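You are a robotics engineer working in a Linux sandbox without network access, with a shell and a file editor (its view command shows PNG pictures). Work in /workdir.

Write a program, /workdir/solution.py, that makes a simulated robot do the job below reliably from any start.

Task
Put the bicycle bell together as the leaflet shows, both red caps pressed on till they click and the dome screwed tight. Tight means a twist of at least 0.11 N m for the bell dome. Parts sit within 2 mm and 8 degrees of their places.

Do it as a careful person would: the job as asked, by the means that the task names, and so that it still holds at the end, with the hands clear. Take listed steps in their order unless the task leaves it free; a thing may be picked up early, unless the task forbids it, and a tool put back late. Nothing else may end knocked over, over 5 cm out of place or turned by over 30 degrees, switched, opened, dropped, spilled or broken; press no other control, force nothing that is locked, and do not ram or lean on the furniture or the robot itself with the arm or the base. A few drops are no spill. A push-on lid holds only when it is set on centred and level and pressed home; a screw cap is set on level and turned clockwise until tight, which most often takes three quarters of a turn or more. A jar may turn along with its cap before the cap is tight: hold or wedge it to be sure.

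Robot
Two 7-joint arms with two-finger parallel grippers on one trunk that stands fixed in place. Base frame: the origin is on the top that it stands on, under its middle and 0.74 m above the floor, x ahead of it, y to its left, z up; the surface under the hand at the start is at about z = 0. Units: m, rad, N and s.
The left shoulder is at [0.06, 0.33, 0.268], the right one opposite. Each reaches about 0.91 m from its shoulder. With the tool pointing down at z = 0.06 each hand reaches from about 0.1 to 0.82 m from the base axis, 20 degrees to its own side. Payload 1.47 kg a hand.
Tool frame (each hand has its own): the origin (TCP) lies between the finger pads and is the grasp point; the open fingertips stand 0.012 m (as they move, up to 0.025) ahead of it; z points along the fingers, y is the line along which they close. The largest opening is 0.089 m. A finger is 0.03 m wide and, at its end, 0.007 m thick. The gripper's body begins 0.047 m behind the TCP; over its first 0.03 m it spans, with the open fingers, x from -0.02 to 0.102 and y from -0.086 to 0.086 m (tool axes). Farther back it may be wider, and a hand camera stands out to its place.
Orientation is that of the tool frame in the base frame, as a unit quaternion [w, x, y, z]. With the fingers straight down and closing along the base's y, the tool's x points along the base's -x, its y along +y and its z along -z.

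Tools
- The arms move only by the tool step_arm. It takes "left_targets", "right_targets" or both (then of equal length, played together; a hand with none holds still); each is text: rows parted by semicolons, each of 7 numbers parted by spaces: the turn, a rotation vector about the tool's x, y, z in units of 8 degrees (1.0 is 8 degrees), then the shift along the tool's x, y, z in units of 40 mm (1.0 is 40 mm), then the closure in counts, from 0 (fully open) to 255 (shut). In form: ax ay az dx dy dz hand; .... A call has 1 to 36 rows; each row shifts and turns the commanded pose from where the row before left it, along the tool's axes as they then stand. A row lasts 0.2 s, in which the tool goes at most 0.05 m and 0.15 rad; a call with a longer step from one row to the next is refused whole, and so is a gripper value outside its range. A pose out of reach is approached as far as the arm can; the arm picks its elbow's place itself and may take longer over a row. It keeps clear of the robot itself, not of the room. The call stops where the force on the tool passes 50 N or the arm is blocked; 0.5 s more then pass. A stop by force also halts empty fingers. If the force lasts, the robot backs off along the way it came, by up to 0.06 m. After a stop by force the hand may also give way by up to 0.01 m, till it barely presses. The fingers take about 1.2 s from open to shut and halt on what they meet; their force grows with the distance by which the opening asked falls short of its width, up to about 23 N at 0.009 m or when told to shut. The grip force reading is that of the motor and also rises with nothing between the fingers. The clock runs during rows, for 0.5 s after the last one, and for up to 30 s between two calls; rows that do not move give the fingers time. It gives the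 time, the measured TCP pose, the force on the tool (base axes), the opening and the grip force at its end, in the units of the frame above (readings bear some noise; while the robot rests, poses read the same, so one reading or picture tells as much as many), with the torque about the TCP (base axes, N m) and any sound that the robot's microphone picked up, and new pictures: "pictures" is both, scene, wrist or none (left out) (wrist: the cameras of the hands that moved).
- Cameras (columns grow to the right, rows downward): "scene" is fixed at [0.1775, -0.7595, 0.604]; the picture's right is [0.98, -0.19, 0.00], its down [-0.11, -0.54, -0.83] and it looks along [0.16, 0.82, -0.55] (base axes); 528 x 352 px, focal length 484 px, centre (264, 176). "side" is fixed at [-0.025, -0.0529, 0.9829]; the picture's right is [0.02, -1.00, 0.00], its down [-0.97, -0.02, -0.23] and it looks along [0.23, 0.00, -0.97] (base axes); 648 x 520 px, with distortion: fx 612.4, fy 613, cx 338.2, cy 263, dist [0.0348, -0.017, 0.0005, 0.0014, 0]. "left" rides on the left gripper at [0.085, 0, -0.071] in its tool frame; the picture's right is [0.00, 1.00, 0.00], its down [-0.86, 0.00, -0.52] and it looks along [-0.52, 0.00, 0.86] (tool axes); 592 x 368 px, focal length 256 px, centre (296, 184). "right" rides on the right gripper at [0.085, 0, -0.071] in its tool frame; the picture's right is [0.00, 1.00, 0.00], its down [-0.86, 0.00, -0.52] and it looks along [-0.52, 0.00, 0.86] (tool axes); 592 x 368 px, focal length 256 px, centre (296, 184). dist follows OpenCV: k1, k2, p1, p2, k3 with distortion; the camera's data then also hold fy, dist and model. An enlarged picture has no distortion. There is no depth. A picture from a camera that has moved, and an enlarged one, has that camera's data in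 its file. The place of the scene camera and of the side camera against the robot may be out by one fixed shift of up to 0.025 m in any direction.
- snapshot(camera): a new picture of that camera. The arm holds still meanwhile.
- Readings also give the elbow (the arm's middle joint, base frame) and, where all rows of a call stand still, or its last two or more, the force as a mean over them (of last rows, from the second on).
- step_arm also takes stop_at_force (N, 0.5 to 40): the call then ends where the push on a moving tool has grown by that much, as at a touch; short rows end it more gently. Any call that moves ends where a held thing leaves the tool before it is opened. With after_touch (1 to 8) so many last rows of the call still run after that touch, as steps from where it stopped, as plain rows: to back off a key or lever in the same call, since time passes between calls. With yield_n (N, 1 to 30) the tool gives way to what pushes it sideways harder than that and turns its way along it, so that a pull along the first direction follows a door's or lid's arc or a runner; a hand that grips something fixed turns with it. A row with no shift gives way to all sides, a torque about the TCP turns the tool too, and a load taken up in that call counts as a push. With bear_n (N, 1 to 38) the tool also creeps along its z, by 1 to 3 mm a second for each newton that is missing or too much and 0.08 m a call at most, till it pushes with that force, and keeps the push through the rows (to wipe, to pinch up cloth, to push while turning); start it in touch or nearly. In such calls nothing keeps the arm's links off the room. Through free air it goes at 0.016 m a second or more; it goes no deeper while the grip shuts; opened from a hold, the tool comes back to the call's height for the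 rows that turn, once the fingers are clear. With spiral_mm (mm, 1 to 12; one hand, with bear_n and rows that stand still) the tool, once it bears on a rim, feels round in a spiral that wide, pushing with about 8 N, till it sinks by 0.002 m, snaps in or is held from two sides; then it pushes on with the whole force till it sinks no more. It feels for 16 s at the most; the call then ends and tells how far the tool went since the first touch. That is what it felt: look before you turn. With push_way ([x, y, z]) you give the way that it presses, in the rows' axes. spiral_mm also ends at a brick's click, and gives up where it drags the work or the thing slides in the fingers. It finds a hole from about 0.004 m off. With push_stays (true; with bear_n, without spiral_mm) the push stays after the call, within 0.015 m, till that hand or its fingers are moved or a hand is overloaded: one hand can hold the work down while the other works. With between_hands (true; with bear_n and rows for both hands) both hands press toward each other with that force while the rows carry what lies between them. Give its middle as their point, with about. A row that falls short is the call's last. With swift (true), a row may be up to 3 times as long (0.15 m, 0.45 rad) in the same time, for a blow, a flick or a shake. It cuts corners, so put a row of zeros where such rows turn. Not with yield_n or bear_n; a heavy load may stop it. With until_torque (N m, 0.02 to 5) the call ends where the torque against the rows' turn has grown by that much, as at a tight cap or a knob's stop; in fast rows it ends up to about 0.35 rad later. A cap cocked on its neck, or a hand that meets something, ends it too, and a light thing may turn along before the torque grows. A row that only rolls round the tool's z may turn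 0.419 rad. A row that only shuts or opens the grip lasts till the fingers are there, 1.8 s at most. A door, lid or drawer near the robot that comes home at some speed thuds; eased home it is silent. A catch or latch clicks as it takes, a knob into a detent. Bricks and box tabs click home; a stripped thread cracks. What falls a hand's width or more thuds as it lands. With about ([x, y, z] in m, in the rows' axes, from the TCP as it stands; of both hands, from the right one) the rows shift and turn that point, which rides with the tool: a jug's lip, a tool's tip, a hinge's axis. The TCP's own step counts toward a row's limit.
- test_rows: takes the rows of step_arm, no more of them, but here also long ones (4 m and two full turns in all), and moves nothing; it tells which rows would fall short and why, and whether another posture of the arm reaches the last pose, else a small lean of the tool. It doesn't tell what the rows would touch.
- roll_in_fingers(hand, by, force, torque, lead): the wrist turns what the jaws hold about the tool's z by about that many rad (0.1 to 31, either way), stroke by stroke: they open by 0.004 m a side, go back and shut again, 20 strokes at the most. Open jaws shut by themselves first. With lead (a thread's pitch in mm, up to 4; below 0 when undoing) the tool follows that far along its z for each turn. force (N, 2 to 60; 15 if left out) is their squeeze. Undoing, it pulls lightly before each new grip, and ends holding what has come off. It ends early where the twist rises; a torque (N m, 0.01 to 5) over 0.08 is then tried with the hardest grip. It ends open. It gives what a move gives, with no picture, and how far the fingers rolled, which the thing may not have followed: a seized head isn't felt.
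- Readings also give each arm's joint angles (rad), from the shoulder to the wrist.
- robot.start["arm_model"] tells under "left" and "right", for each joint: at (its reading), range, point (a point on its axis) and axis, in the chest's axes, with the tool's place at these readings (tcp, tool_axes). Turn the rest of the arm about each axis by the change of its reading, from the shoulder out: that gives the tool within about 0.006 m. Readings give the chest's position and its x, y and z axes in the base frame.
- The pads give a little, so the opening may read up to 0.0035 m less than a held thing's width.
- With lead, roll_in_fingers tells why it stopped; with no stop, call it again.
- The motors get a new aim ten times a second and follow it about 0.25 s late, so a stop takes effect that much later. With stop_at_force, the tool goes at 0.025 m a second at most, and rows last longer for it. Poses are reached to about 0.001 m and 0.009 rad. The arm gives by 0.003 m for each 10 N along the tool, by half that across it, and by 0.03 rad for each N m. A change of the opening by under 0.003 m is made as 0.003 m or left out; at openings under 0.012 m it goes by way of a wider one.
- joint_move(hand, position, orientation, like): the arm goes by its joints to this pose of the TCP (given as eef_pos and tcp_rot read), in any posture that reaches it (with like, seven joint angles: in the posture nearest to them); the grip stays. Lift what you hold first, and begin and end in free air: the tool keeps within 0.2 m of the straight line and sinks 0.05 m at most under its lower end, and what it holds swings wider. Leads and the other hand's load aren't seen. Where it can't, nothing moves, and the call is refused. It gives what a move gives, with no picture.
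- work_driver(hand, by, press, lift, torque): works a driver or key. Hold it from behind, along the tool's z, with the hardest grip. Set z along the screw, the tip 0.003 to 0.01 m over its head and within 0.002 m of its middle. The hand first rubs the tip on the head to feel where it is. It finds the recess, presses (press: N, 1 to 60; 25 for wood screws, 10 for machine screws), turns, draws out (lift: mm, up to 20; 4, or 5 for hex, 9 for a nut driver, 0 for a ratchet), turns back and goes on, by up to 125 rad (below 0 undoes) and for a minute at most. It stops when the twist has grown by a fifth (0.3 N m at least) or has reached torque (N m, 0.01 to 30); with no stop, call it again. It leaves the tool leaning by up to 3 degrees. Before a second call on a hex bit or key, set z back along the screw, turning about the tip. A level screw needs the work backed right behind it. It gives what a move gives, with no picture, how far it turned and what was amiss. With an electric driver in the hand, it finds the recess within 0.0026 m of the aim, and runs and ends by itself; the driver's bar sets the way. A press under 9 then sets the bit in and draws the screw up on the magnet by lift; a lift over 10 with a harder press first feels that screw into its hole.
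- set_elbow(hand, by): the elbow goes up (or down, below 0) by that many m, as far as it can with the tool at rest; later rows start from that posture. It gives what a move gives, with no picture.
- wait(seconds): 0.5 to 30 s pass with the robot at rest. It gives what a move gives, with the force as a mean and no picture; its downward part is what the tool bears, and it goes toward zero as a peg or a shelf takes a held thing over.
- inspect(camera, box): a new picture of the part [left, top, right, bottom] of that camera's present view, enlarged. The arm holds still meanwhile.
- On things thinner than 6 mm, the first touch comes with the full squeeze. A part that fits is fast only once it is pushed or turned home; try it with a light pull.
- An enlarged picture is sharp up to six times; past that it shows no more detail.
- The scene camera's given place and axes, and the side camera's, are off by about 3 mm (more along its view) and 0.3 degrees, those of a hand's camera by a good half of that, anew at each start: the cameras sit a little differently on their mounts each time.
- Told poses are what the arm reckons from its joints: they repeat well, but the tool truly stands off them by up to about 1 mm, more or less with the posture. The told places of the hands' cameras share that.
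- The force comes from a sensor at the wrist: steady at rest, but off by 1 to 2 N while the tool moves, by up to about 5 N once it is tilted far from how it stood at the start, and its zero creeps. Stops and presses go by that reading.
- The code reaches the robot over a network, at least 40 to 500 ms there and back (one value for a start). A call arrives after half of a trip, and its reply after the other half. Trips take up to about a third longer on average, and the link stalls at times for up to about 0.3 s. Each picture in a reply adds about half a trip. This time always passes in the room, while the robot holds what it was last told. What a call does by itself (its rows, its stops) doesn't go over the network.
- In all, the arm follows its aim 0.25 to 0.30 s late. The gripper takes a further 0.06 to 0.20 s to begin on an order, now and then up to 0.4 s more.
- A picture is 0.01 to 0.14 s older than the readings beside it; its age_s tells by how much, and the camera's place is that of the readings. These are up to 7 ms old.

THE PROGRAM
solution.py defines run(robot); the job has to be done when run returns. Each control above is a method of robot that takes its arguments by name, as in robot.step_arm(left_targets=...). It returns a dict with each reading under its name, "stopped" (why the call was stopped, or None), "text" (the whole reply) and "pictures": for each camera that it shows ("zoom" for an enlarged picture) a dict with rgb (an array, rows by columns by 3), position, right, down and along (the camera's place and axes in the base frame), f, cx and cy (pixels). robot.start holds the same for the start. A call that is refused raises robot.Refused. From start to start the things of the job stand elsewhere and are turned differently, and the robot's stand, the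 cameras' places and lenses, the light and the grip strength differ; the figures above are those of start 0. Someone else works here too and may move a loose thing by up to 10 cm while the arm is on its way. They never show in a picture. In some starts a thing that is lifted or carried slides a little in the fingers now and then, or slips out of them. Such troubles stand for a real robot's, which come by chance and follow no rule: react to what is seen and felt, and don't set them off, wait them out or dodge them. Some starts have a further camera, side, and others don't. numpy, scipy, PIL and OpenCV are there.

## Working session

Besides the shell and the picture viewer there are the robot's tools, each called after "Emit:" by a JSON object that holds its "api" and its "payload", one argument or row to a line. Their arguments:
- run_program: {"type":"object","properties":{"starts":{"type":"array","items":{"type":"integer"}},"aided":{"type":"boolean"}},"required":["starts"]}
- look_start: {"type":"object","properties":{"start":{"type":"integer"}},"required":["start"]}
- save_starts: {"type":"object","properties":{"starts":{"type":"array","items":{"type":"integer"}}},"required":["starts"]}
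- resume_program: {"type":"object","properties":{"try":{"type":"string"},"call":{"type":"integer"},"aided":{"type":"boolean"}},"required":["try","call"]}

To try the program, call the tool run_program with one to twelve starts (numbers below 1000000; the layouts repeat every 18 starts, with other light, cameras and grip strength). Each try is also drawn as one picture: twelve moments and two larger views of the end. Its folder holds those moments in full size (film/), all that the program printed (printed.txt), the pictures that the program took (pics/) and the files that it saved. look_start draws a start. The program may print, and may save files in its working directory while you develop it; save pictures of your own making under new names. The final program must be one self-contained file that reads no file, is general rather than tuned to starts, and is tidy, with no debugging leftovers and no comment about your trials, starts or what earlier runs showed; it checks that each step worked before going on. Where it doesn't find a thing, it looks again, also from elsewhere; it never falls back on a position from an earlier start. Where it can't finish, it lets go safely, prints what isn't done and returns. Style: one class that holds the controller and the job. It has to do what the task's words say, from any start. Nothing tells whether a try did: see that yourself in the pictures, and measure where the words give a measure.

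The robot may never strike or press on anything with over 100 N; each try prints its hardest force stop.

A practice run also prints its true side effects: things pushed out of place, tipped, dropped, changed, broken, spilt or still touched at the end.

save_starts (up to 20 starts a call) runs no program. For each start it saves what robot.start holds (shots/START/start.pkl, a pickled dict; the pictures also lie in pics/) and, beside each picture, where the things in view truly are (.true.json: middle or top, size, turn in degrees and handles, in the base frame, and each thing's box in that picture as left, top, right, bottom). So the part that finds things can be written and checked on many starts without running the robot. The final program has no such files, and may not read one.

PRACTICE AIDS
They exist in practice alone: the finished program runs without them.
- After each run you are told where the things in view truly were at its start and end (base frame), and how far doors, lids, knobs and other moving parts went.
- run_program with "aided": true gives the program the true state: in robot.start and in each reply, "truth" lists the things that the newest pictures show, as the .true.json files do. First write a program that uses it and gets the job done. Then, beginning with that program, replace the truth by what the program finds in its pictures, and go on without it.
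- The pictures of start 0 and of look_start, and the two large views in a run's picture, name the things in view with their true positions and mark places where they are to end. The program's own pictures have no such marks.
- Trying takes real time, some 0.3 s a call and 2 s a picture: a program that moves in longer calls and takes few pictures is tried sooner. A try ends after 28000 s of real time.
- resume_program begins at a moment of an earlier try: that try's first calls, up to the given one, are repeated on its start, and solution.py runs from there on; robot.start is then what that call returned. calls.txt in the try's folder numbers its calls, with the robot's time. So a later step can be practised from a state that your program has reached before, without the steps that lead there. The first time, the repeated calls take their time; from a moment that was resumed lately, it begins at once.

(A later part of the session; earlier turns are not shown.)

View /workdir/v/side0.png

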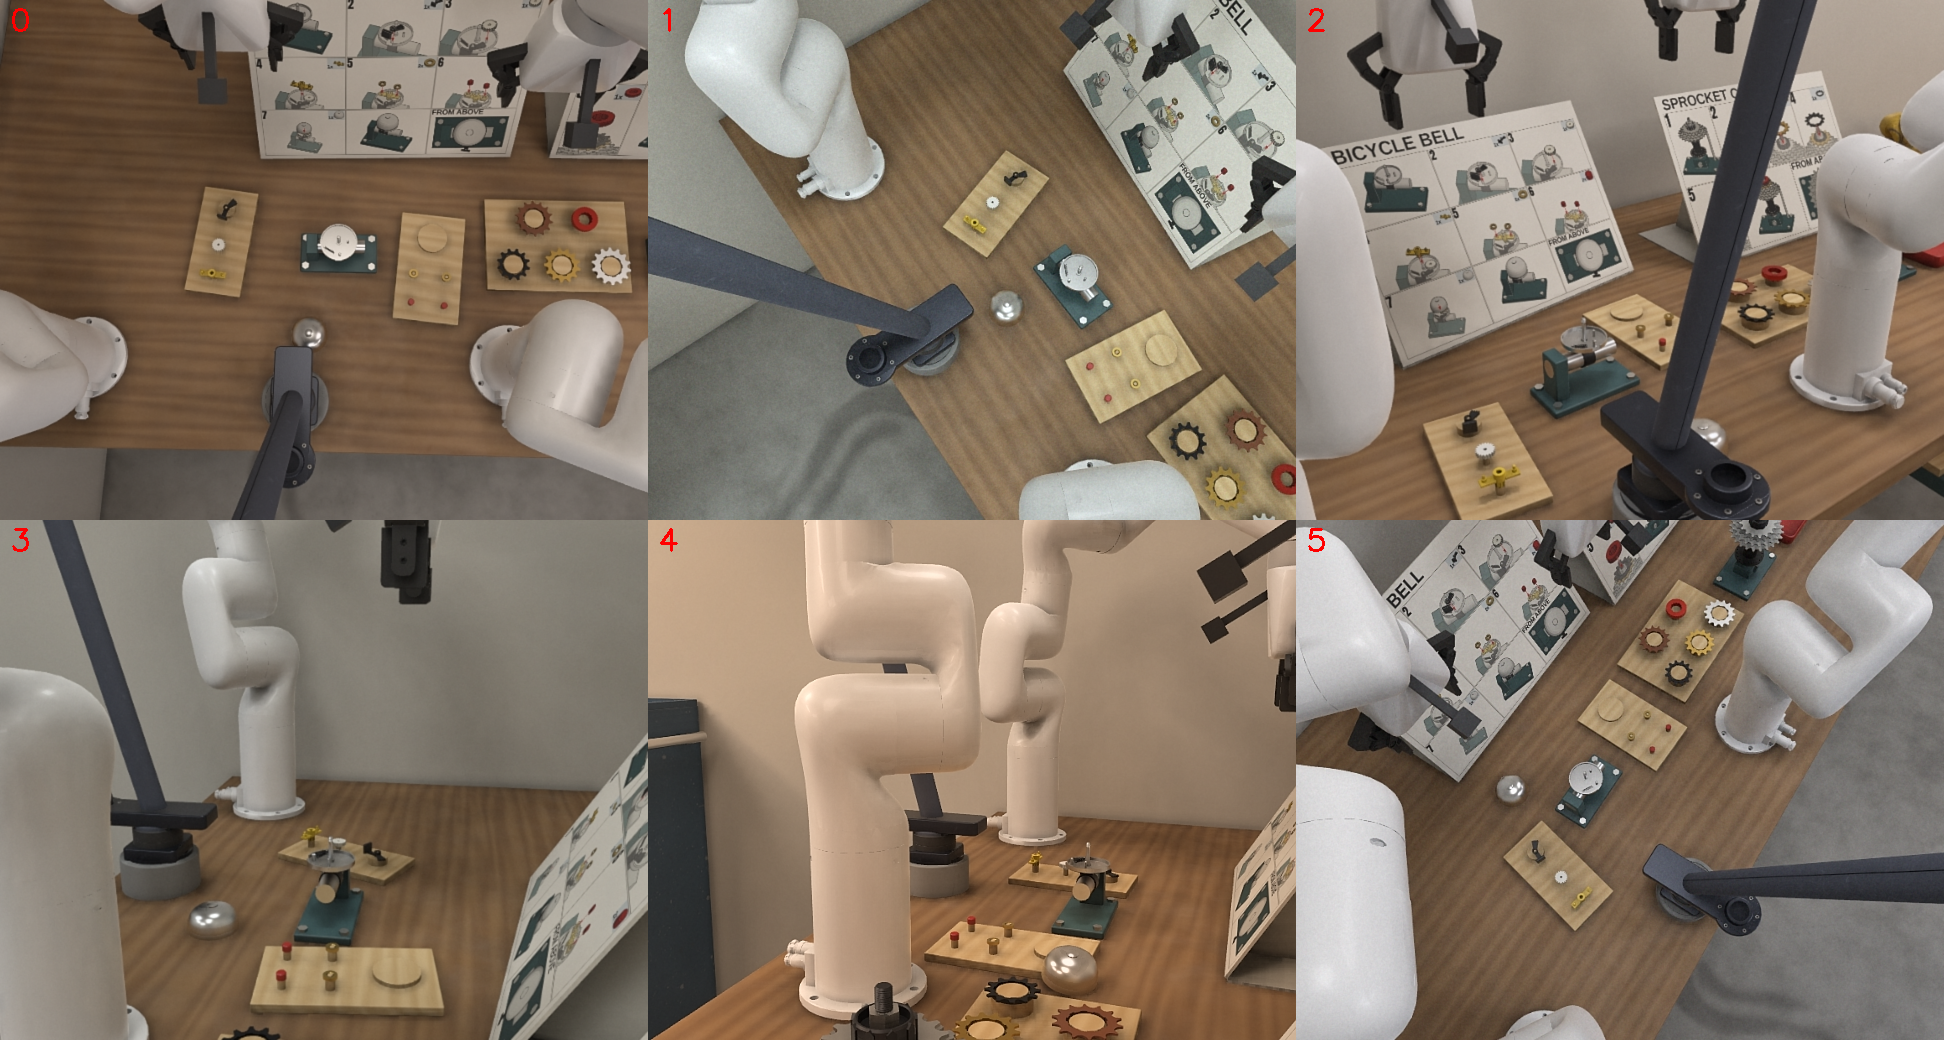

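View /workdir/v/side1.png

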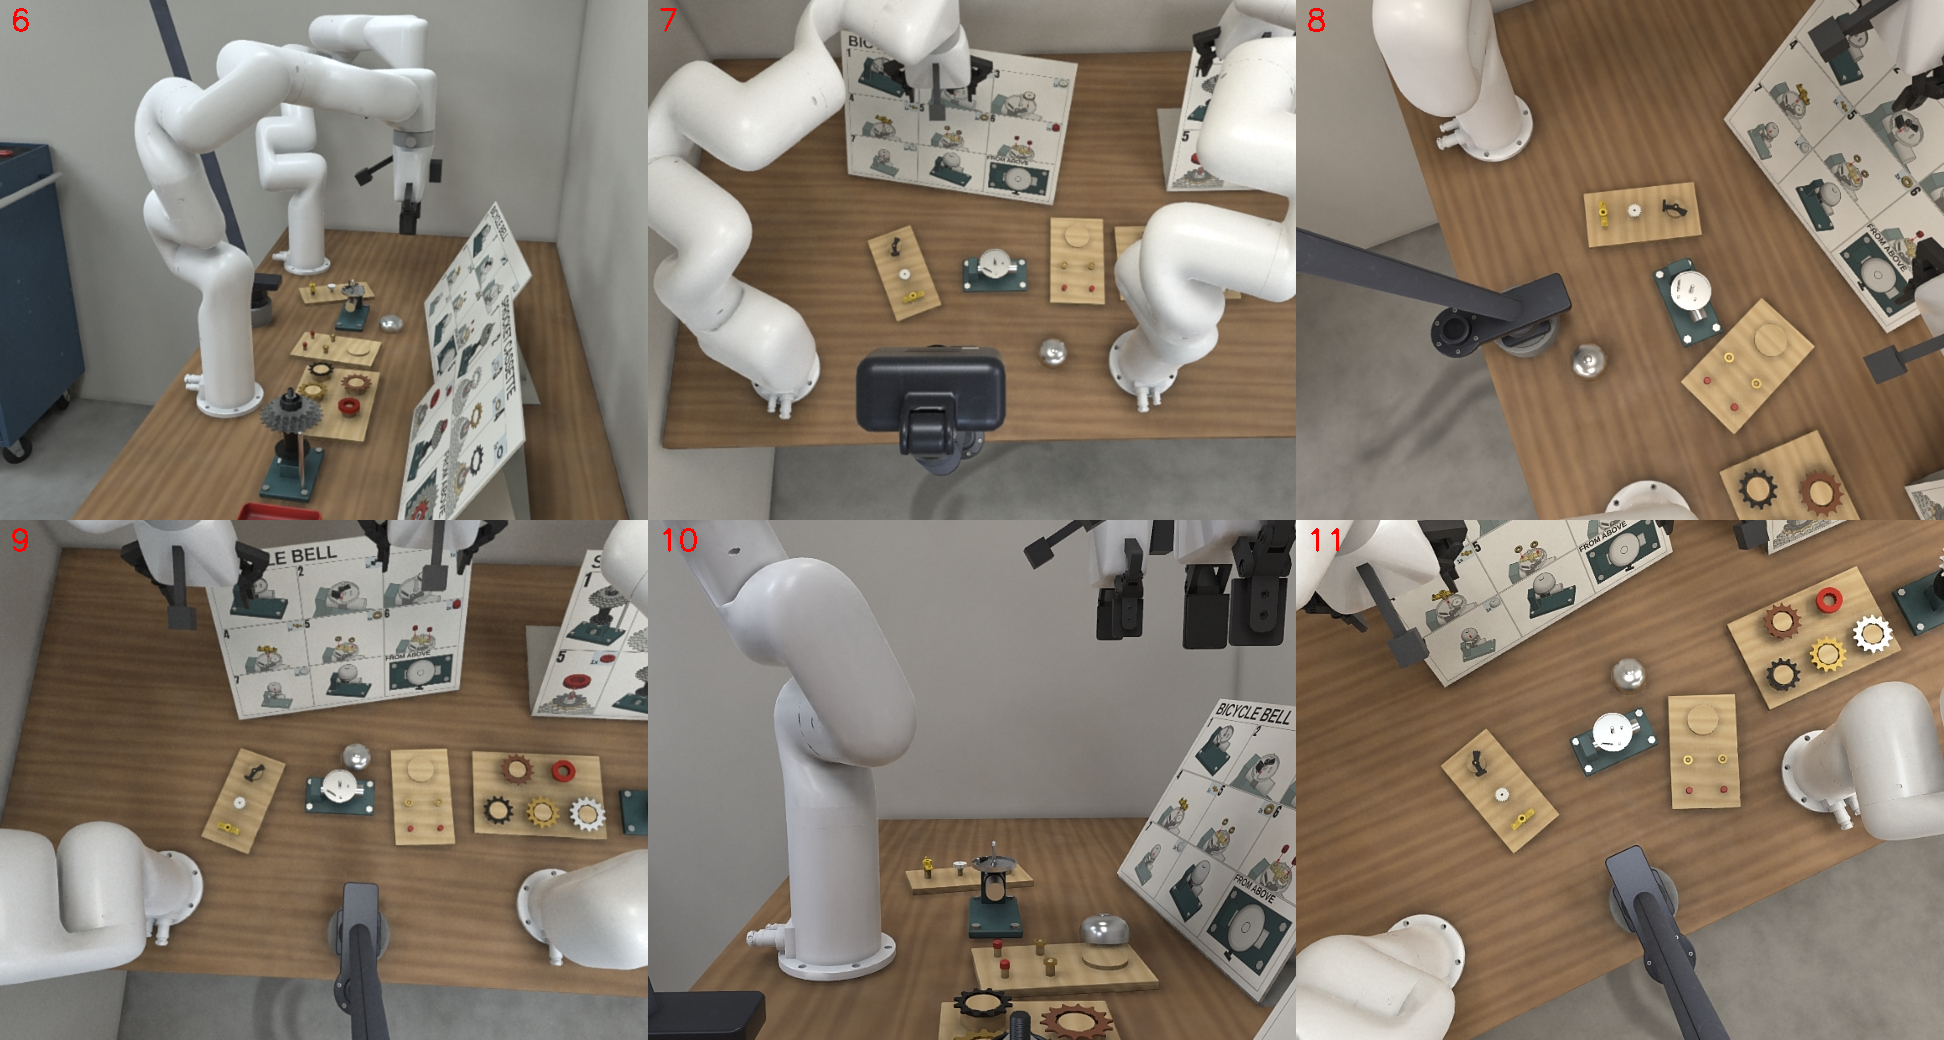

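View /workdir/v/side2.png

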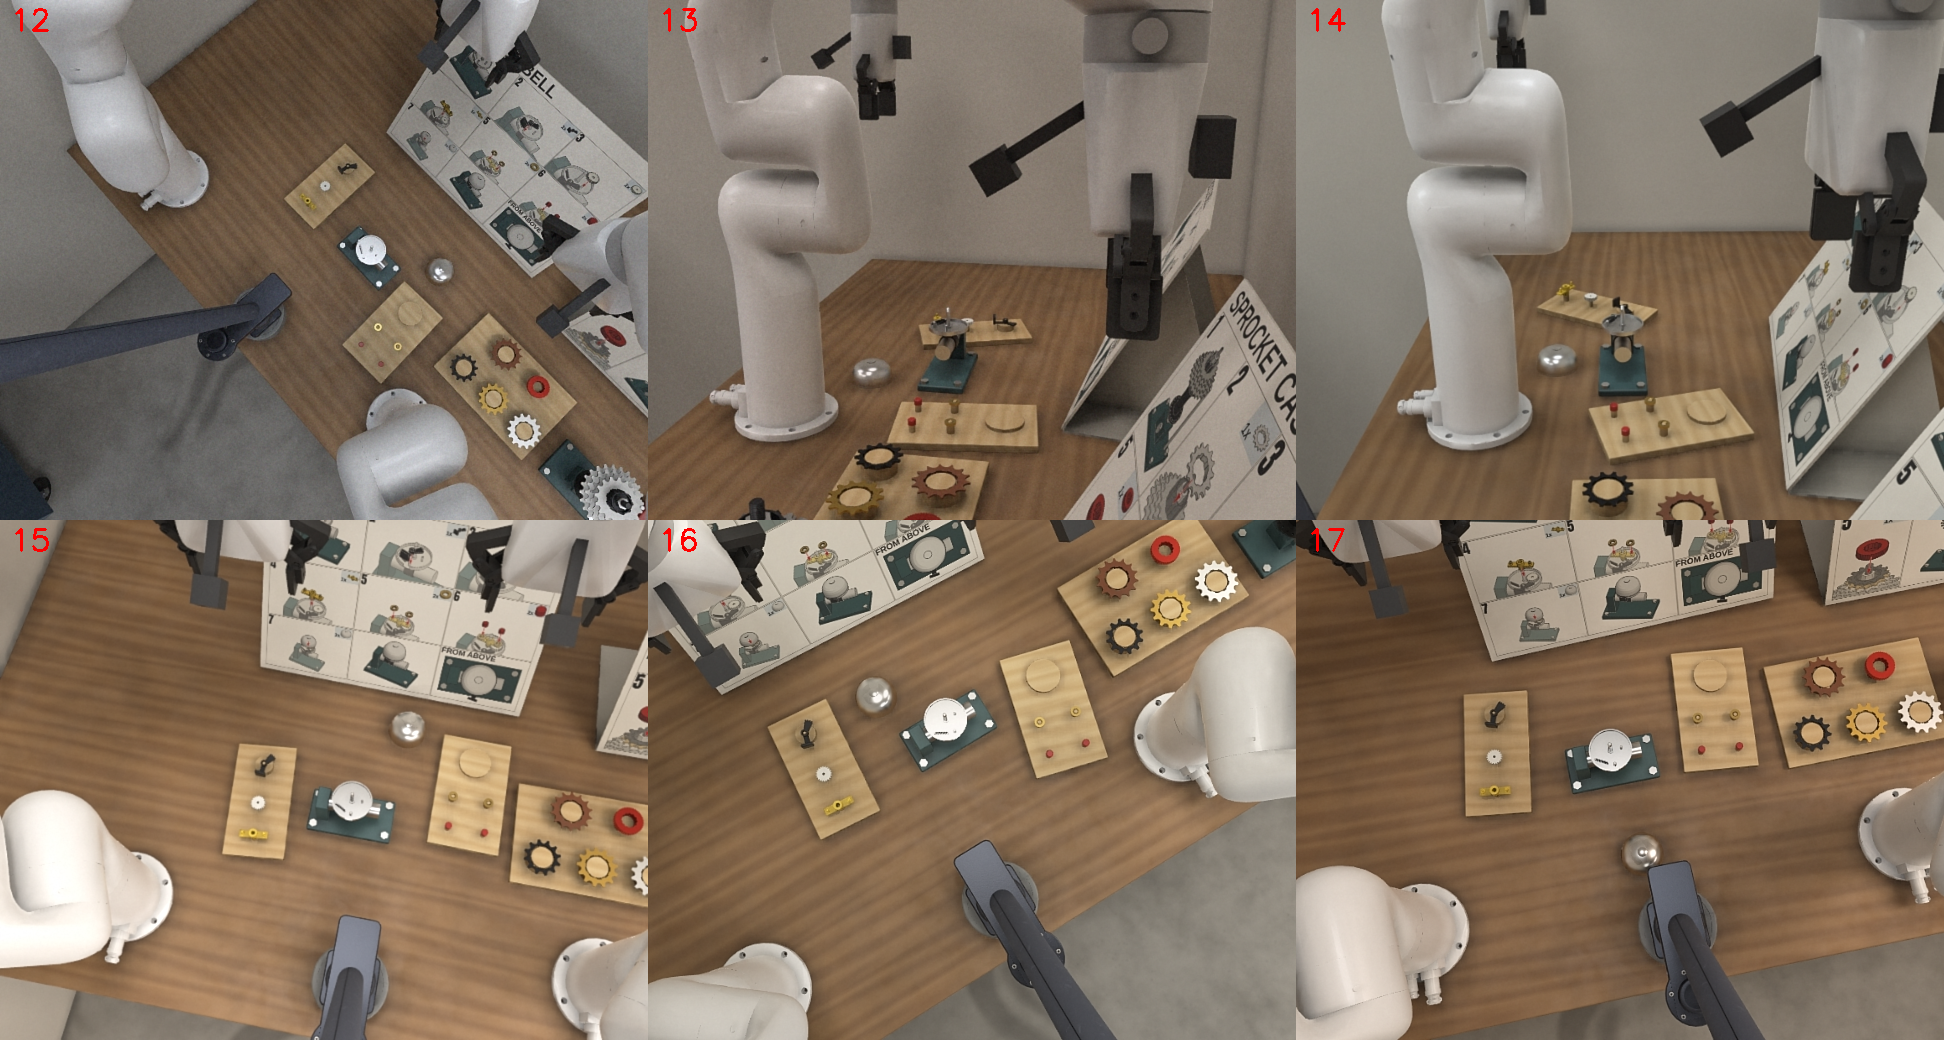

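```bash
cd /workdir; python3 -c "
import json,glob
for i in range(18):
    T={}
    for f in glob.glob(f'shots/{i}/pics/*.true.json'):
        for t in json.load(open(f))['things']:
            T[(t['name'],tuple(t['centre']))]=t
    print('---',i)
    for k,t in sorted(T.items()):
        if 'sprocket' in t['name'] and 'board' not in t['name'] or 'knurled' in t['name']: continue
        if i>1 and t['name'] in('white gear','yellow striker rotor','thumb lever','brass striker ring','red peg cap'): continue
        print('  ',t['name'],t['centre'],t['size'],t['yaw'],t['tilt'],t['foot_top_z'],{a:b for a,b in t.items() if a not in('name','centre','size','yaw','tilt','foot_top_z','box')} or '')
"
```

```text
--- 0
   bell dome [0.102, -0.016, 0.015] [0.058, 0.058, 0.03] 172.0 0 [0.0, 0.03] 
   bell leaflet [0.499, -0.132, 0.133] [0.42, 0.193, 0.265] -88.0 0 [0.0, 0.265] 
   brass striker ring [0.195, -0.231, 0.024] [0.014, 0.013, 0.003] -95.0 0 [0.022, 0.025] 
   brass striker ring [0.2, -0.179, 0.024] [0.014, 0.013, 0.003] -95.0 0 [0.022, 0.025] 
   dome board [0.214, -0.207, 0.013] [0.104, 0.176, 0.025] -95.0 0 [0.0, 0.025] 
   gear board [0.251, 0.13, 0.014] [0.09, 0.176, 0.027] -97.0 0 [0.0, 0.027] 
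   red peg cap [0.149, -0.227, 0.024] [0.01, 0.01, 0.007] -95.0 0 [0.02, 0.027] 
   red peg cap [0.154, -0.175, 0.024] [0.01, 0.01, 0.007] -95.0 0 [0.02, 0.027] 
   sprocket board [0.255, -0.412, 0.014] [0.228, 0.152, 0.028] -90.0 0 [0.0, 0.028] 
   thumb lever [0.3, 0.122, 0.027] [0.027, 0.038, 0.014] -97.0 0 [0.02, 0.034] 
   white gear [0.239, 0.132, 0.025] [0.018, 0.018, 0.009] -97.0 0 [0.02, 0.029] 
   yellow striker rotor [0.192, 0.138, 0.029] [0.041, 0.012, 0.018] -97.0 0 [0.02, 0.038] 
--- 1
   bell dome [0.13, -0.027, 0.015] [0.058, 0.058, 0.03] 137.0 0 [0.0, 0.03] 
   bell leaflet [0.533, 0.045, 0.133] [0.42, 0.193, 0.265] -99.0 0 [0.0, 0.265] 
   brass striker ring [0.211, -0.232, 0.024] [0.014, 0.013, 0.003] -99.0 0 [0.022, 0.025] 
   brass striker ring [0.219, -0.181, 0.024] [0.014, 0.013, 0.003] -99.0 0 [0.022, 0.025] 
   dome board [0.231, -0.209, 0.013] [0.104, 0.176, 0.025] -99.0 0 [0.0, 0.025] 
   gear board [0.224, 0.127, 0.014] [0.09, 0.176, 0.027] -72.0 0 [0.0, 0.027] 
   red peg cap [0.165, -0.225, 0.024] [0.01, 0.01, 0.007] -99.0 0 [0.02, 0.027] 
   red peg cap [0.174, -0.174, 0.024] [0.01, 0.01, 0.007] -99.0 0 [0.02, 0.027] 
   sprocket board [0.255, -0.412, 0.014] [0.228, 0.152, 0.028] -90.0 0 [0.0, 0.028] 
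   thumb lever [0.272, 0.14, 0.027] [0.027, 0.038, 0.014] -72.0 0 [0.02, 0.034] 
   white gear [0.212, 0.123, 0.025] [0.018, 0.018, 0.009] -72.0 0 [0.02, 0.029] 
   yellow striker rotor [0.167, 0.109, 0.029] [0.041, 0.012, 0.018] -72.0 0 [0.02, 0.038] 
--- 2
   bell dome [0.068, -0.106, 0.015] [0.058, 0.058, 0.03] 142.0 0 [0.0, 0.03] 
   bell leaflet [0.537, -0.085, 0.133] [0.42, 0.193, 0.265] -81.0 0 [0.0, 0.265] 
   dome board [0.302, -0.207, 0.013] [0.104, 0.176, 0.025] -87.0 0 [0.0, 0.025] 
   gear board [0.184, 0.102, 0.014] [0.09, 0.176, 0.027] -98.0 0 [0.0, 0.027] 
   sprocket board [0.255, -0.412, 0.014] [0.228, 0.152, 0.028] -90.0 0 [0.0, 0.028] 
--- 3
   bell dome [0.105, -0.103, 0.015] [0.058, 0.058, 0.03] 58.0 0 [0.0, 0.03] 
   bell leaflet [0.529, -0.141, 0.133] [0.42, 0.193, 0.265] -102.0 0 [0.0, 0.265] 
   dome board [0.273, -0.191, 0.013] [0.104, 0.176, 0.025] -83.0 0 [0.0, 0.025] 
   gear board [0.228, 0.114, 0.014] [0.09, 0.176, 0.027] -114.0 0 [0.0, 0.027] 
   sprocket board [0.255, -0.412, 0.014] [0.228, 0.152, 0.028] -90.0 0 [0.0, 0.028] 
--- 4
   bell dome [0.254, -0.249, 0.022] [0.058, 0.058, 0.03] -96.0 14 [-0.003, 0.046] 
   bell leaflet [0.506, 0.015, 0.133] [0.42, 0.193, 0.265] -92.0 0 [0.0, 0.265] 
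   cassette leaflet [0.504, -0.62, 0.133] [0.42, 0.193, 0.265] -90.0 0 [0.0, 0.265] 
   gear board [0.188, 0.088, 0.014] [0.09, 0.176, 0.027] -94.0 0 [0.0, 0.027] 
   sprocket board [0.255, -0.412, 0.014] [0.228, 0.152, 0.028] -90.0 0 [0.0, 0.028] 
--- 5
   bell dome [0.35, 0.013, 0.015] [0.058, 0.058, 0.03] -156.0 0 [0.0, 0.03] 
   bell leaflet [0.536, -0.158, 0.133] [0.42, 0.193, 0.265] -90.0 0 [0.0, 0.265] 
   dome board [0.239, -0.209, 0.013] [0.104, 0.176, 0.025] -92.0 0 [0.0, 0.025] 
   gear board [0.197, 0.091, 0.014] [0.09, 0.176, 0.027] -101.0 0 [0.0, 0.027] 
   sprocket board [0.255, -0.412, 0.014] [0.228, 0.152, 0.028] -90.0 0 [0.0, 0.028] 
--- 6
   bell dome [0.327, 0.011, 0.015] [0.058, 0.058, 0.03] 28.0 0 [0.0, 0.03] 
   bell leaflet [0.515, -0.049, 0.133] [0.42, 0.193, 0.265] -83.0 0 [0.0, 0.265] 
   dome board [0.226, -0.117, 0.013] [0.104, 0.176, 0.025] -95.0 0 [0.0, 0.025] 
   gear board [0.173, 0.16, 0.014] [0.09, 0.176, 0.027] -67.0 0 [0.0, 0.027] 
   sprocket board [0.255, -0.312, 0.014] [0.228, 0.152, 0.028] -90.0 0 [0.0, 0.028] 
--- 7
   bell dome [0.081, -0.164, 0.015] [0.058, 0.058, 0.03] -27.0 0 [0.0, 0.03] 
   bell leaflet [0.515, 0.009, 0.133] [0.42, 0.193, 0.265] -101.0 0 [0.0, 0.265] 
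   cassette leaflet [0.504, -0.62, 0.133] [0.42, 0.193, 0.265] -90.0 0 [0.0, 0.265] 
   dome board [0.263, -0.22, 0.013] [0.104, 0.176, 0.025] -93.0 0 [0.0, 0.025] 
   gear board [0.244, 0.116, 0.014] [0.09, 0.176, 0.027] -69.0 0 [0.0, 0.027] 
   sprocket board [0.255, -0.412, 0.014] [0.228, 0.152, 0.028] -90.0 0 [0.0, 0.028] 
--- 8
   bell dome [0.066, -0.088, 0.015] [0.058, 0.058, 0.03] -78.0 0 [0.0, 0.03] 
   bell leaflet [0.545, 0.011, 0.133] [0.42, 0.193, 0.265] -79.0 0 [0.0, 0.265] 
   dome board [0.28, -0.179, 0.013] [0.104, 0.176, 0.025] -67.0 0 [0.0, 0.025] 
   gear board [0.225, 0.095, 0.014] [0.09, 0.176, 0.027] -105.0 0 [0.0, 0.027] 
   sprocket board [0.255, -0.412, 0.014] [0.228, 0.152, 0.028] -90.0 0 [0.0, 0.028] 
--- 9
   bell dome [0.308, 0.013, 0.015] [0.058, 0.058, 0.03] -158.0 0 [0.0, 0.03] 
   bell leaflet [0.51, 0.048, 0.133] [0.42, 0.193, 0.265] -79.0 0 [0.0, 0.265] 
   dome board [0.242, -0.106, 0.013] [0.104, 0.176, 0.025] -86.0 0 [0.0, 0.025] 
   gear board [0.221, 0.211, 0.014] [0.09, 0.176, 0.027] -108.0 0 [0.0, 0.027] 
--- 10
   bell dome [0.358, 0.358, 0.021] [0.058, 0.058, 0.03] -138.0 14 [-0.003, 0.046] 
   bell leaflet [0.545, 0.425, 0.133] [0.42, 0.193, 0.265] -83.0 0 [0.0, 0.265] 
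   cassette leaflet [0.504, -0.12, 0.133] [0.42, 0.193, 0.265] -90.0 0 [0.0, 0.265] 
   dome board [0.299, 0.285, 0.013] [0.104, 0.176, 0.025] -84.0 0 [0.0, 0.025] 
   sprocket board [0.255, 0.088, 0.014] [0.228, 0.152, 0.028] -90.0 0 [0.0, 0.028] 
--- 11
   bell dome [0.32, -0.125, 0.015] [0.058, 0.058, 0.03] -123.0 0 [0.0, 0.03] 
   bell leaflet [0.546, -0.053, 0.133] [0.42, 0.193, 0.265] -83.0 0 [0.0, 0.265] 
   dome board [0.164, -0.178, 0.013] [0.104, 0.176, 0.025] -113.0 0 [0.0, 0.025] 
   sprocket board [0.255, -0.412, 0.014] [0.228, 0.152, 0.028] -90.0 0 [0.0, 0.028] 
--- 12
   bell dome [0.32, -0.176, 0.015] [0.058, 0.058, 0.03] -96.0 0 [0.0, 0.03] 
   bell leaflet [0.542, -0.099, 0.133] [0.42, 0.193, 0.265] -90.0 0 [0.0, 0.265] 
   dome board [0.168, -0.198, 0.013] [0.104, 0.176, 0.025] -87.0 0 [0.0, 0.025] 
   sprocket board [0.255, -0.412, 0.014] [0.228, 0.152, 0.028] -90.0 0 [0.0, 0.028] 
--- 13
   bell dome [0.13, 0.455, 0.015] [0.058, 0.058, 0.03] -179.0 0 [0.0, 0.03] 
   cassette leaflet [0.504, -0.07, 0.133] [0.42, 0.193, 0.265] -90.0 0 [0.0, 0.265] 
   gear board [0.245, 0.643, 0.014] [0.09, 0.176, 0.027] -71.0 0 [0.0, 0.027] 
   sprocket board [0.255, 0.138, 0.014] [0.228, 0.152, 0.028] -90.0 0 [0.0, 0.028] 
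--- 14
   bell dome [0.144, 0.46, 0.015] [0.058, 0.058, 0.03] 98.0 0 [0.0, 0.03] 
   cassette leaflet [0.504, -0.12, 0.133] [0.42, 0.193, 0.265] -90.0 0 [0.0, 0.265] 
   gear board [0.196, 0.63, 0.014] [0.09, 0.176, 0.027] -121.0 0 [0.0, 0.027] 
   sprocket board [0.255, 0.088, 0.014] [0.228, 0.152, 0.028] -90.0 0 [0.0, 0.028] 
--- 15
   bell dome [0.39, -0.021, 0.015] [0.058, 0.058, 0.03] 170.0 0 [0.0, 0.03] 
   bell leaflet [0.548, 0.017, 0.133] [0.42, 0.193, 0.265] -92.0 0 [0.0, 0.265] 
   dome board [0.302, -0.129, 0.013] [0.104, 0.176, 0.025] -91.0 0 [0.0, 0.025] 
   gear board [0.234, 0.178, 0.014] [0.09, 0.176, 0.027] -84.0 0 [0.0, 0.027] 
   sprocket board [0.255, -0.312, 0.014] [0.228, 0.152, 0.028] -90.0 0 [0.0, 0.028] 
--- 16
   bell dome [0.329, 0.002, 0.015] [0.058, 0.058, 0.03] -153.0 0 [0.0, 0.03] 
   bell leaflet [0.53, -0.029, 0.133] [0.42, 0.193, 0.265] -93.0 0 [0.0, 0.265] 
   dome board [0.185, -0.201, 0.013] [0.104, 0.176, 0.025] -104.0 0 [0.0, 0.025] 
   gear board [0.278, 0.115, 0.014] [0.09, 0.176, 0.027] -95.0 0 [0.0, 0.027] 
   sprocket board [0.255, -0.412, 0.014] [0.228, 0.152, 0.028] -90.0 0 [0.0, 0.028] 
--- 17
   bell dome [0.103, 0.024, 0.015] [0.058, 0.058, 0.03] 59.0 0 [0.0, 0.03] 
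   bell leaflet [0.523, -0.025, 0.133] [0.42, 0.193, 0.265] -88.0 0 [0.0, 0.265] 
   dome board [0.284, -0.116, 0.013] [0.104, 0.176, 0.025] -96.0 0 [0.0, 0.025] 
   gear board [0.282, 0.194, 0.014] [0.09, 0.176, 0.027] -97.0 0 [0.0, 0.027] 
   sprocket board [0.255, -0.312, 0.014] [0.228, 0.152, 0.028] -90.0 0 [0.0, 0.028] 
```

Emit:
{"api": "look_start", "payload": {
  "start": 2
}}

```text
time_s: 0.0
left_eef_pos: [0.3903, 0.0318, 0.3336]
left_tcp_rot: [0.0, 0.0, 1.0, -0.002]
left_force: [0.0, 0.0, 0.0]
left_torque: [0.0, 0.0, 0.0]
left_grip_width: 0.0889
left_gripper_force: 0.0
left_joint angles: [0.649, -0.119, 0.079, 1.868, 0.012, 1.389, -2.417]
left_elbow: [0.0709, 0.3161, 0.5649]
right_eef_pos: [0.3402, -0.3135, 0.3808]
right_tcp_rot: [0.001, -0.001, 1.0, 0.001]
right_force: [0.0, 0.0, 0.0]
right_torque: [0.0, 0.0, 0.0]
right_grip_width: 0.0889
right_gripper_force: 0.1
right_joint angles: [1.187, -0.915, -0.599, 2.129, -0.476, 1.803, -2.47]
right_elbow: [0.0111, -0.5321, 0.4808]
chest position: [0.0001, -0.0001, 0.268]
chest axes: [[1.0, 0.0004, 0.0], [-0.0004, 1.0, 0.0], [0.0, 0.0, 1.0]]
pictures: runs/002_start2/pics/000_scene.png, runs/002_start2/pics/000_right.png, runs/002_start2/pics/000_left.png, runs/002_start2/pics/000_side.png
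```

```bash
cd /workdir; cat > solution.py <<'EOF'
import numpy as np, cv2
def run(robot):
    boxes = [(30,130,140,230),(125,115,235,215),(200,100,310,200),(50,200,160,300),(140,185,250,285),(220,165,330,265),(80,270,190,370),(170,245,280,345),(240,220,350,320),(230,310,350,420),(130,395,250,510),(285,285,400,370)]
    for i,b in enumerate(boxes):
        r = robot.inspect(camera="side", box=list(b))
        p = r["pictures"]["zoom"]
        print(i, {k:(v if k!='rgb' else v.shape) for k,v in p.items()})
        cv2.imwrite(f"z{i}.png", p["rgb"][...,::-1])
    print(r["text"])
    print([a for a in dir(robot) if not a.startswith('_')])
EOF
```

```text
(no output)
```

Emit:
{"api": "run_program", "payload": {
  "starts": [2]
}}

```text
start 2: the program ran to its end; ended at 3 s after 12 calls; force stops 0; side effects: none; picture: runs/003_start2/film.png
truly, at the start (base frame, m): thumb lever middle [0.232, 0.093, 0.027], turned -98.0 degrees; white gear middle [0.172, 0.104, 0.025], turned -98.0 degrees; yellow striker rotor middle [0.124, 0.111, 0.029], turned -98.0 degrees; brass striker ring middle [0.285, -0.182, 0.024], turned -87.0 degrees; brass striker ring middle [0.288, -0.234, 0.024], turned -87.0 degrees; red peg cap middle [0.239, -0.184, 0.024], turned -87.0 degrees; red peg cap middle [0.242, -0.236, 0.024], turned -87.0 degrees; bell dome middle [0.068, -0.106, 0.015], turned 142.0 degrees; bell leaflet middle [0.537, -0.085, 0.133], turned -81.0 degrees; rusty sprocket middle [0.293, -0.372, 0.026], turned -90.0 degrees; black sprocket middle [0.217, -0.336, 0.026], turned -90.0 degrees; red knurled ring middle [0.293, -0.452, 0.026], turned -90.0 degrees; gold sprocket middle [0.217, -0.412, 0.026], turned -90.0 degrees; dome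 board middle [0.302, -0.207, 0.013], turned -87.0 degrees; gear board middle [0.184, 0.102, 0.014], turned -98.0 degrees; sprocket board middle [0.255, -0.412, 0.014], turned -90.0 degrees
truly, at the end (base frame, m): thumb lever middle [0.232, 0.093, 0.027], turned -98.0 degrees; white gear middle [0.172, 0.104, 0.025], turned -98.0 degrees; yellow striker rotor middle [0.124, 0.111, 0.029], turned -98.0 degrees; brass striker ring middle [0.285, -0.182, 0.024], turned -87.0 degrees; brass striker ring middle [0.288, -0.234, 0.024], turned -87.0 degrees; red peg cap middle [0.239, -0.184, 0.024], turned -87.0 degrees; red peg cap middle [0.242, -0.236, 0.024], turned -87.0 degrees; bell dome middle [0.068, -0.106, 0.015], turned 142.0 degrees; bell leaflet middle [0.537, -0.085, 0.133], turned -81.0 degrees; rusty sprocket middle [0.293, -0.372, 0.026], turned -90.0 degrees; black sprocket middle [0.217, -0.336, 0.026], turned -90.0 degrees; red knurled ring middle [0.293, -0.452, 0.026], turned -90.0 degrees; gold sprocket middle [0.217, -0.412, 0.026], turned -90.0 degrees; dome board middle [0.302, -0.207, 0.013], turned -87.0 degrees; gear board middle [0.184, 0.102, 0.014], turned -98.0 degrees; sprocket board middle [0.255, -0.412, 0.014], turned -90.0 degrees
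8.6, 'cx': 757.1, 'cy': 847.6, 'age_s': 0.107, 'rgb': (520, 648, 3)}
3 {'position': array([-0.4195,  0.339 ,  0.5289]), 'right': array([-0.5891, -0.8081,  0.    ]), 'down': array([-0.3414,  0.2489, -0.9063]), 'along': array([ 0.7324, -0.5339, -0.4225]), 'f': 3728.6, 'cx': 1536.0, 'cy': 327.5, 'age_s': 0.059, 'rgb': (520, 648, 3)}
4 {'position': array([-0.4195,  0.339 ,  0.5289]), 'right': array([-0.5891, -0.8081,  0.    ]), 'down': array([-0.3414,  0.2489, -0.9063]), 'along': array([ 0.7324, -0.5339, -0.4225]), 'f': 3722.3, 'cx': 1068.2, 'cy': 405.2, 'age_s': 0.089, 'rgb': (520, 648, 3)}
5 {'position': array([-0.4195,  0.339 ,  0.5289]), 'right': array([-0.5891, -0.8081,  0.    ]), 'down': array([-0.3414,  0.2489, -0.9063]), 'along': array([ 0.7324, -0.5339, -0.4225]), 'f': 3722.3, 'cx': 652.6, 'cy': 509.2, 'age_s': 0.098, 'rgb': (520, 648, 3)}
6 {'position': array([-0.4195,  0.339 ,  0.5289]), 'right': array([-0.5891, -0.8081,  0.    ]), 'down': array([-0.3414,  0.2489, -0.9063]), 'along': array([ 0.7324, -0.5339, -0.4225]), 'f': 3728.6, 'cx': 1380.7, 'cy': -36.3, 'age_s': 0.107, 'rgb': (520, 648, 3)}
7 {'position': array([-0.4195,  0.339 ,  0.5289]), 'right': array([-0.5891, -0.8081,  0.    ]), 'down': array([-0.3414,  0.2489, -0.9063]), 'along': array([ 0.7324, -0.5339, -0.4225]), 'f': 3725.4, 'cx': 913.0, 'cy': 93.5, 'age_s': 0.059, 'rgb': (520, 648, 3)}
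8 {'position': array([-0.4195,  0.339 ,  0.5289]), 'right': array([-0.5891, -0.8081,  0.    ]), 'down': array([-0.3414,  0.2489, -0.9063]), 'along': array([ 0.7324, -0.5339, -0.4225]), 'f': 3722.3, 'cx': 548.7, 'cy': 223.4, 'age_s': 0.088, 'rgb': (520, 648, 3)}
9 {'position': array([-0.4195,  0.339 ,  0.5289]), 'right': array([-0.5891, -0.8081,  0.    ]), 'down': array([-0.3414,  0.2489, -0.9063]), 'along': array([ 0.7324, -0.5339, -0.4225]), 'f': 3390.4, 'cx': 552.2, 'cy': -222.3, 'age_s': 0.107, 'rgb': (520, 648, 3)}
10 {'position': array([-0.4195,  0.339 ,  0.5289]), 'right': array([-0.5891, -0.8081,  0.    ]), 'down': array([-0.3414,  0.2489, -0.9063]), 'along': array([ 0.7324, -0.5339, -0.4225]), 'f': 3254.0, 'cx': 996.0, 'cy': -597.7, 'age_s': 0.07, 'rgb': (520, 648, 3)}
11 {'position': array([-0.4195,  0.339 ,  0.5289]), 'right': array([-0.5891, -0.8081,  0.    ]), 'down': array([-0.3414,  0.2489, -0.9063]), 'along': array([ 0.7324, -0.5339, -0.4225]), 'f': 4030.9, 'cx': 299.9, 'cy': -103.1, 'age_s': 0.099, 'rgb': (520, 648, 3)}
5.63 times; it has an f, cx and cy of its own
['Refused', 'start']
```

```bash
cd /workdir; ls runs/003_start2 runs/003_start2/*/; cat runs/003_start2/calls.txt | head; python3 -c "
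import cv2,numpy as np
ims=[cv2.imread(f'runs/003_start2/z{i}.png') for i in range(12)]
cv2.imwrite('v/a.png',np.vstack([np.hstack(ims[0:3]),np.hstack(ims[3:6])]))
cv2.imwrite('v/b.png',np.vstack([np.hstack(ims[6:9]),np.hstack(ims[9:12])]))
"
```

```text
runs/003_start2:
calls.txt
film
film.png
pics
printed.txt
solution.py
z0.png
z1.png
z10.png
z11.png
z2.png
z3.png
z4.png
z5.png
z6.png
z7.png
z8.png
z9.png

runs/003_start2/film/:
00_0s.png
01_0s.png
02_0s.png
03_0s.png
04_0s.png
05_0s.png
06_3s.png
07_3s.png
08_3s.png
09_3s.png
10_3s.png
11_3s.png

runs/003_start2/pics/:
000_left.json
000_left.png
000_right.json
000_right.png
000_scene.json
000_scene.png
000_side.json
000_side.png
001_zoom.json
001_zoom.png
002_zoom.json
002_zoom.png
003_zoom.json
003_zoom.png
004_zoom.json
004_zoom.png
005_zoom.json
005_zoom.png
006_zoom.json
006_zoom.png
007_zoom.json
007_zoom.png
008_zoom.json
008_zoom.png
009_zoom.json
009_zoom.png
010_zoom.json
010_zoom.png
011_zoom.json
011_zoom.png
012_zoom.json
012_zoom.png
1 0.1 s inspect
2 0.3 s inspect
3 0.5 s inspect
4 0.7 s inspect
5 1.0 s inspect
6 1.2 s inspect
7 1.4 s inspect
8 1.6 s inspect
9 1.8 s inspect
10 2.1 s inspect
```

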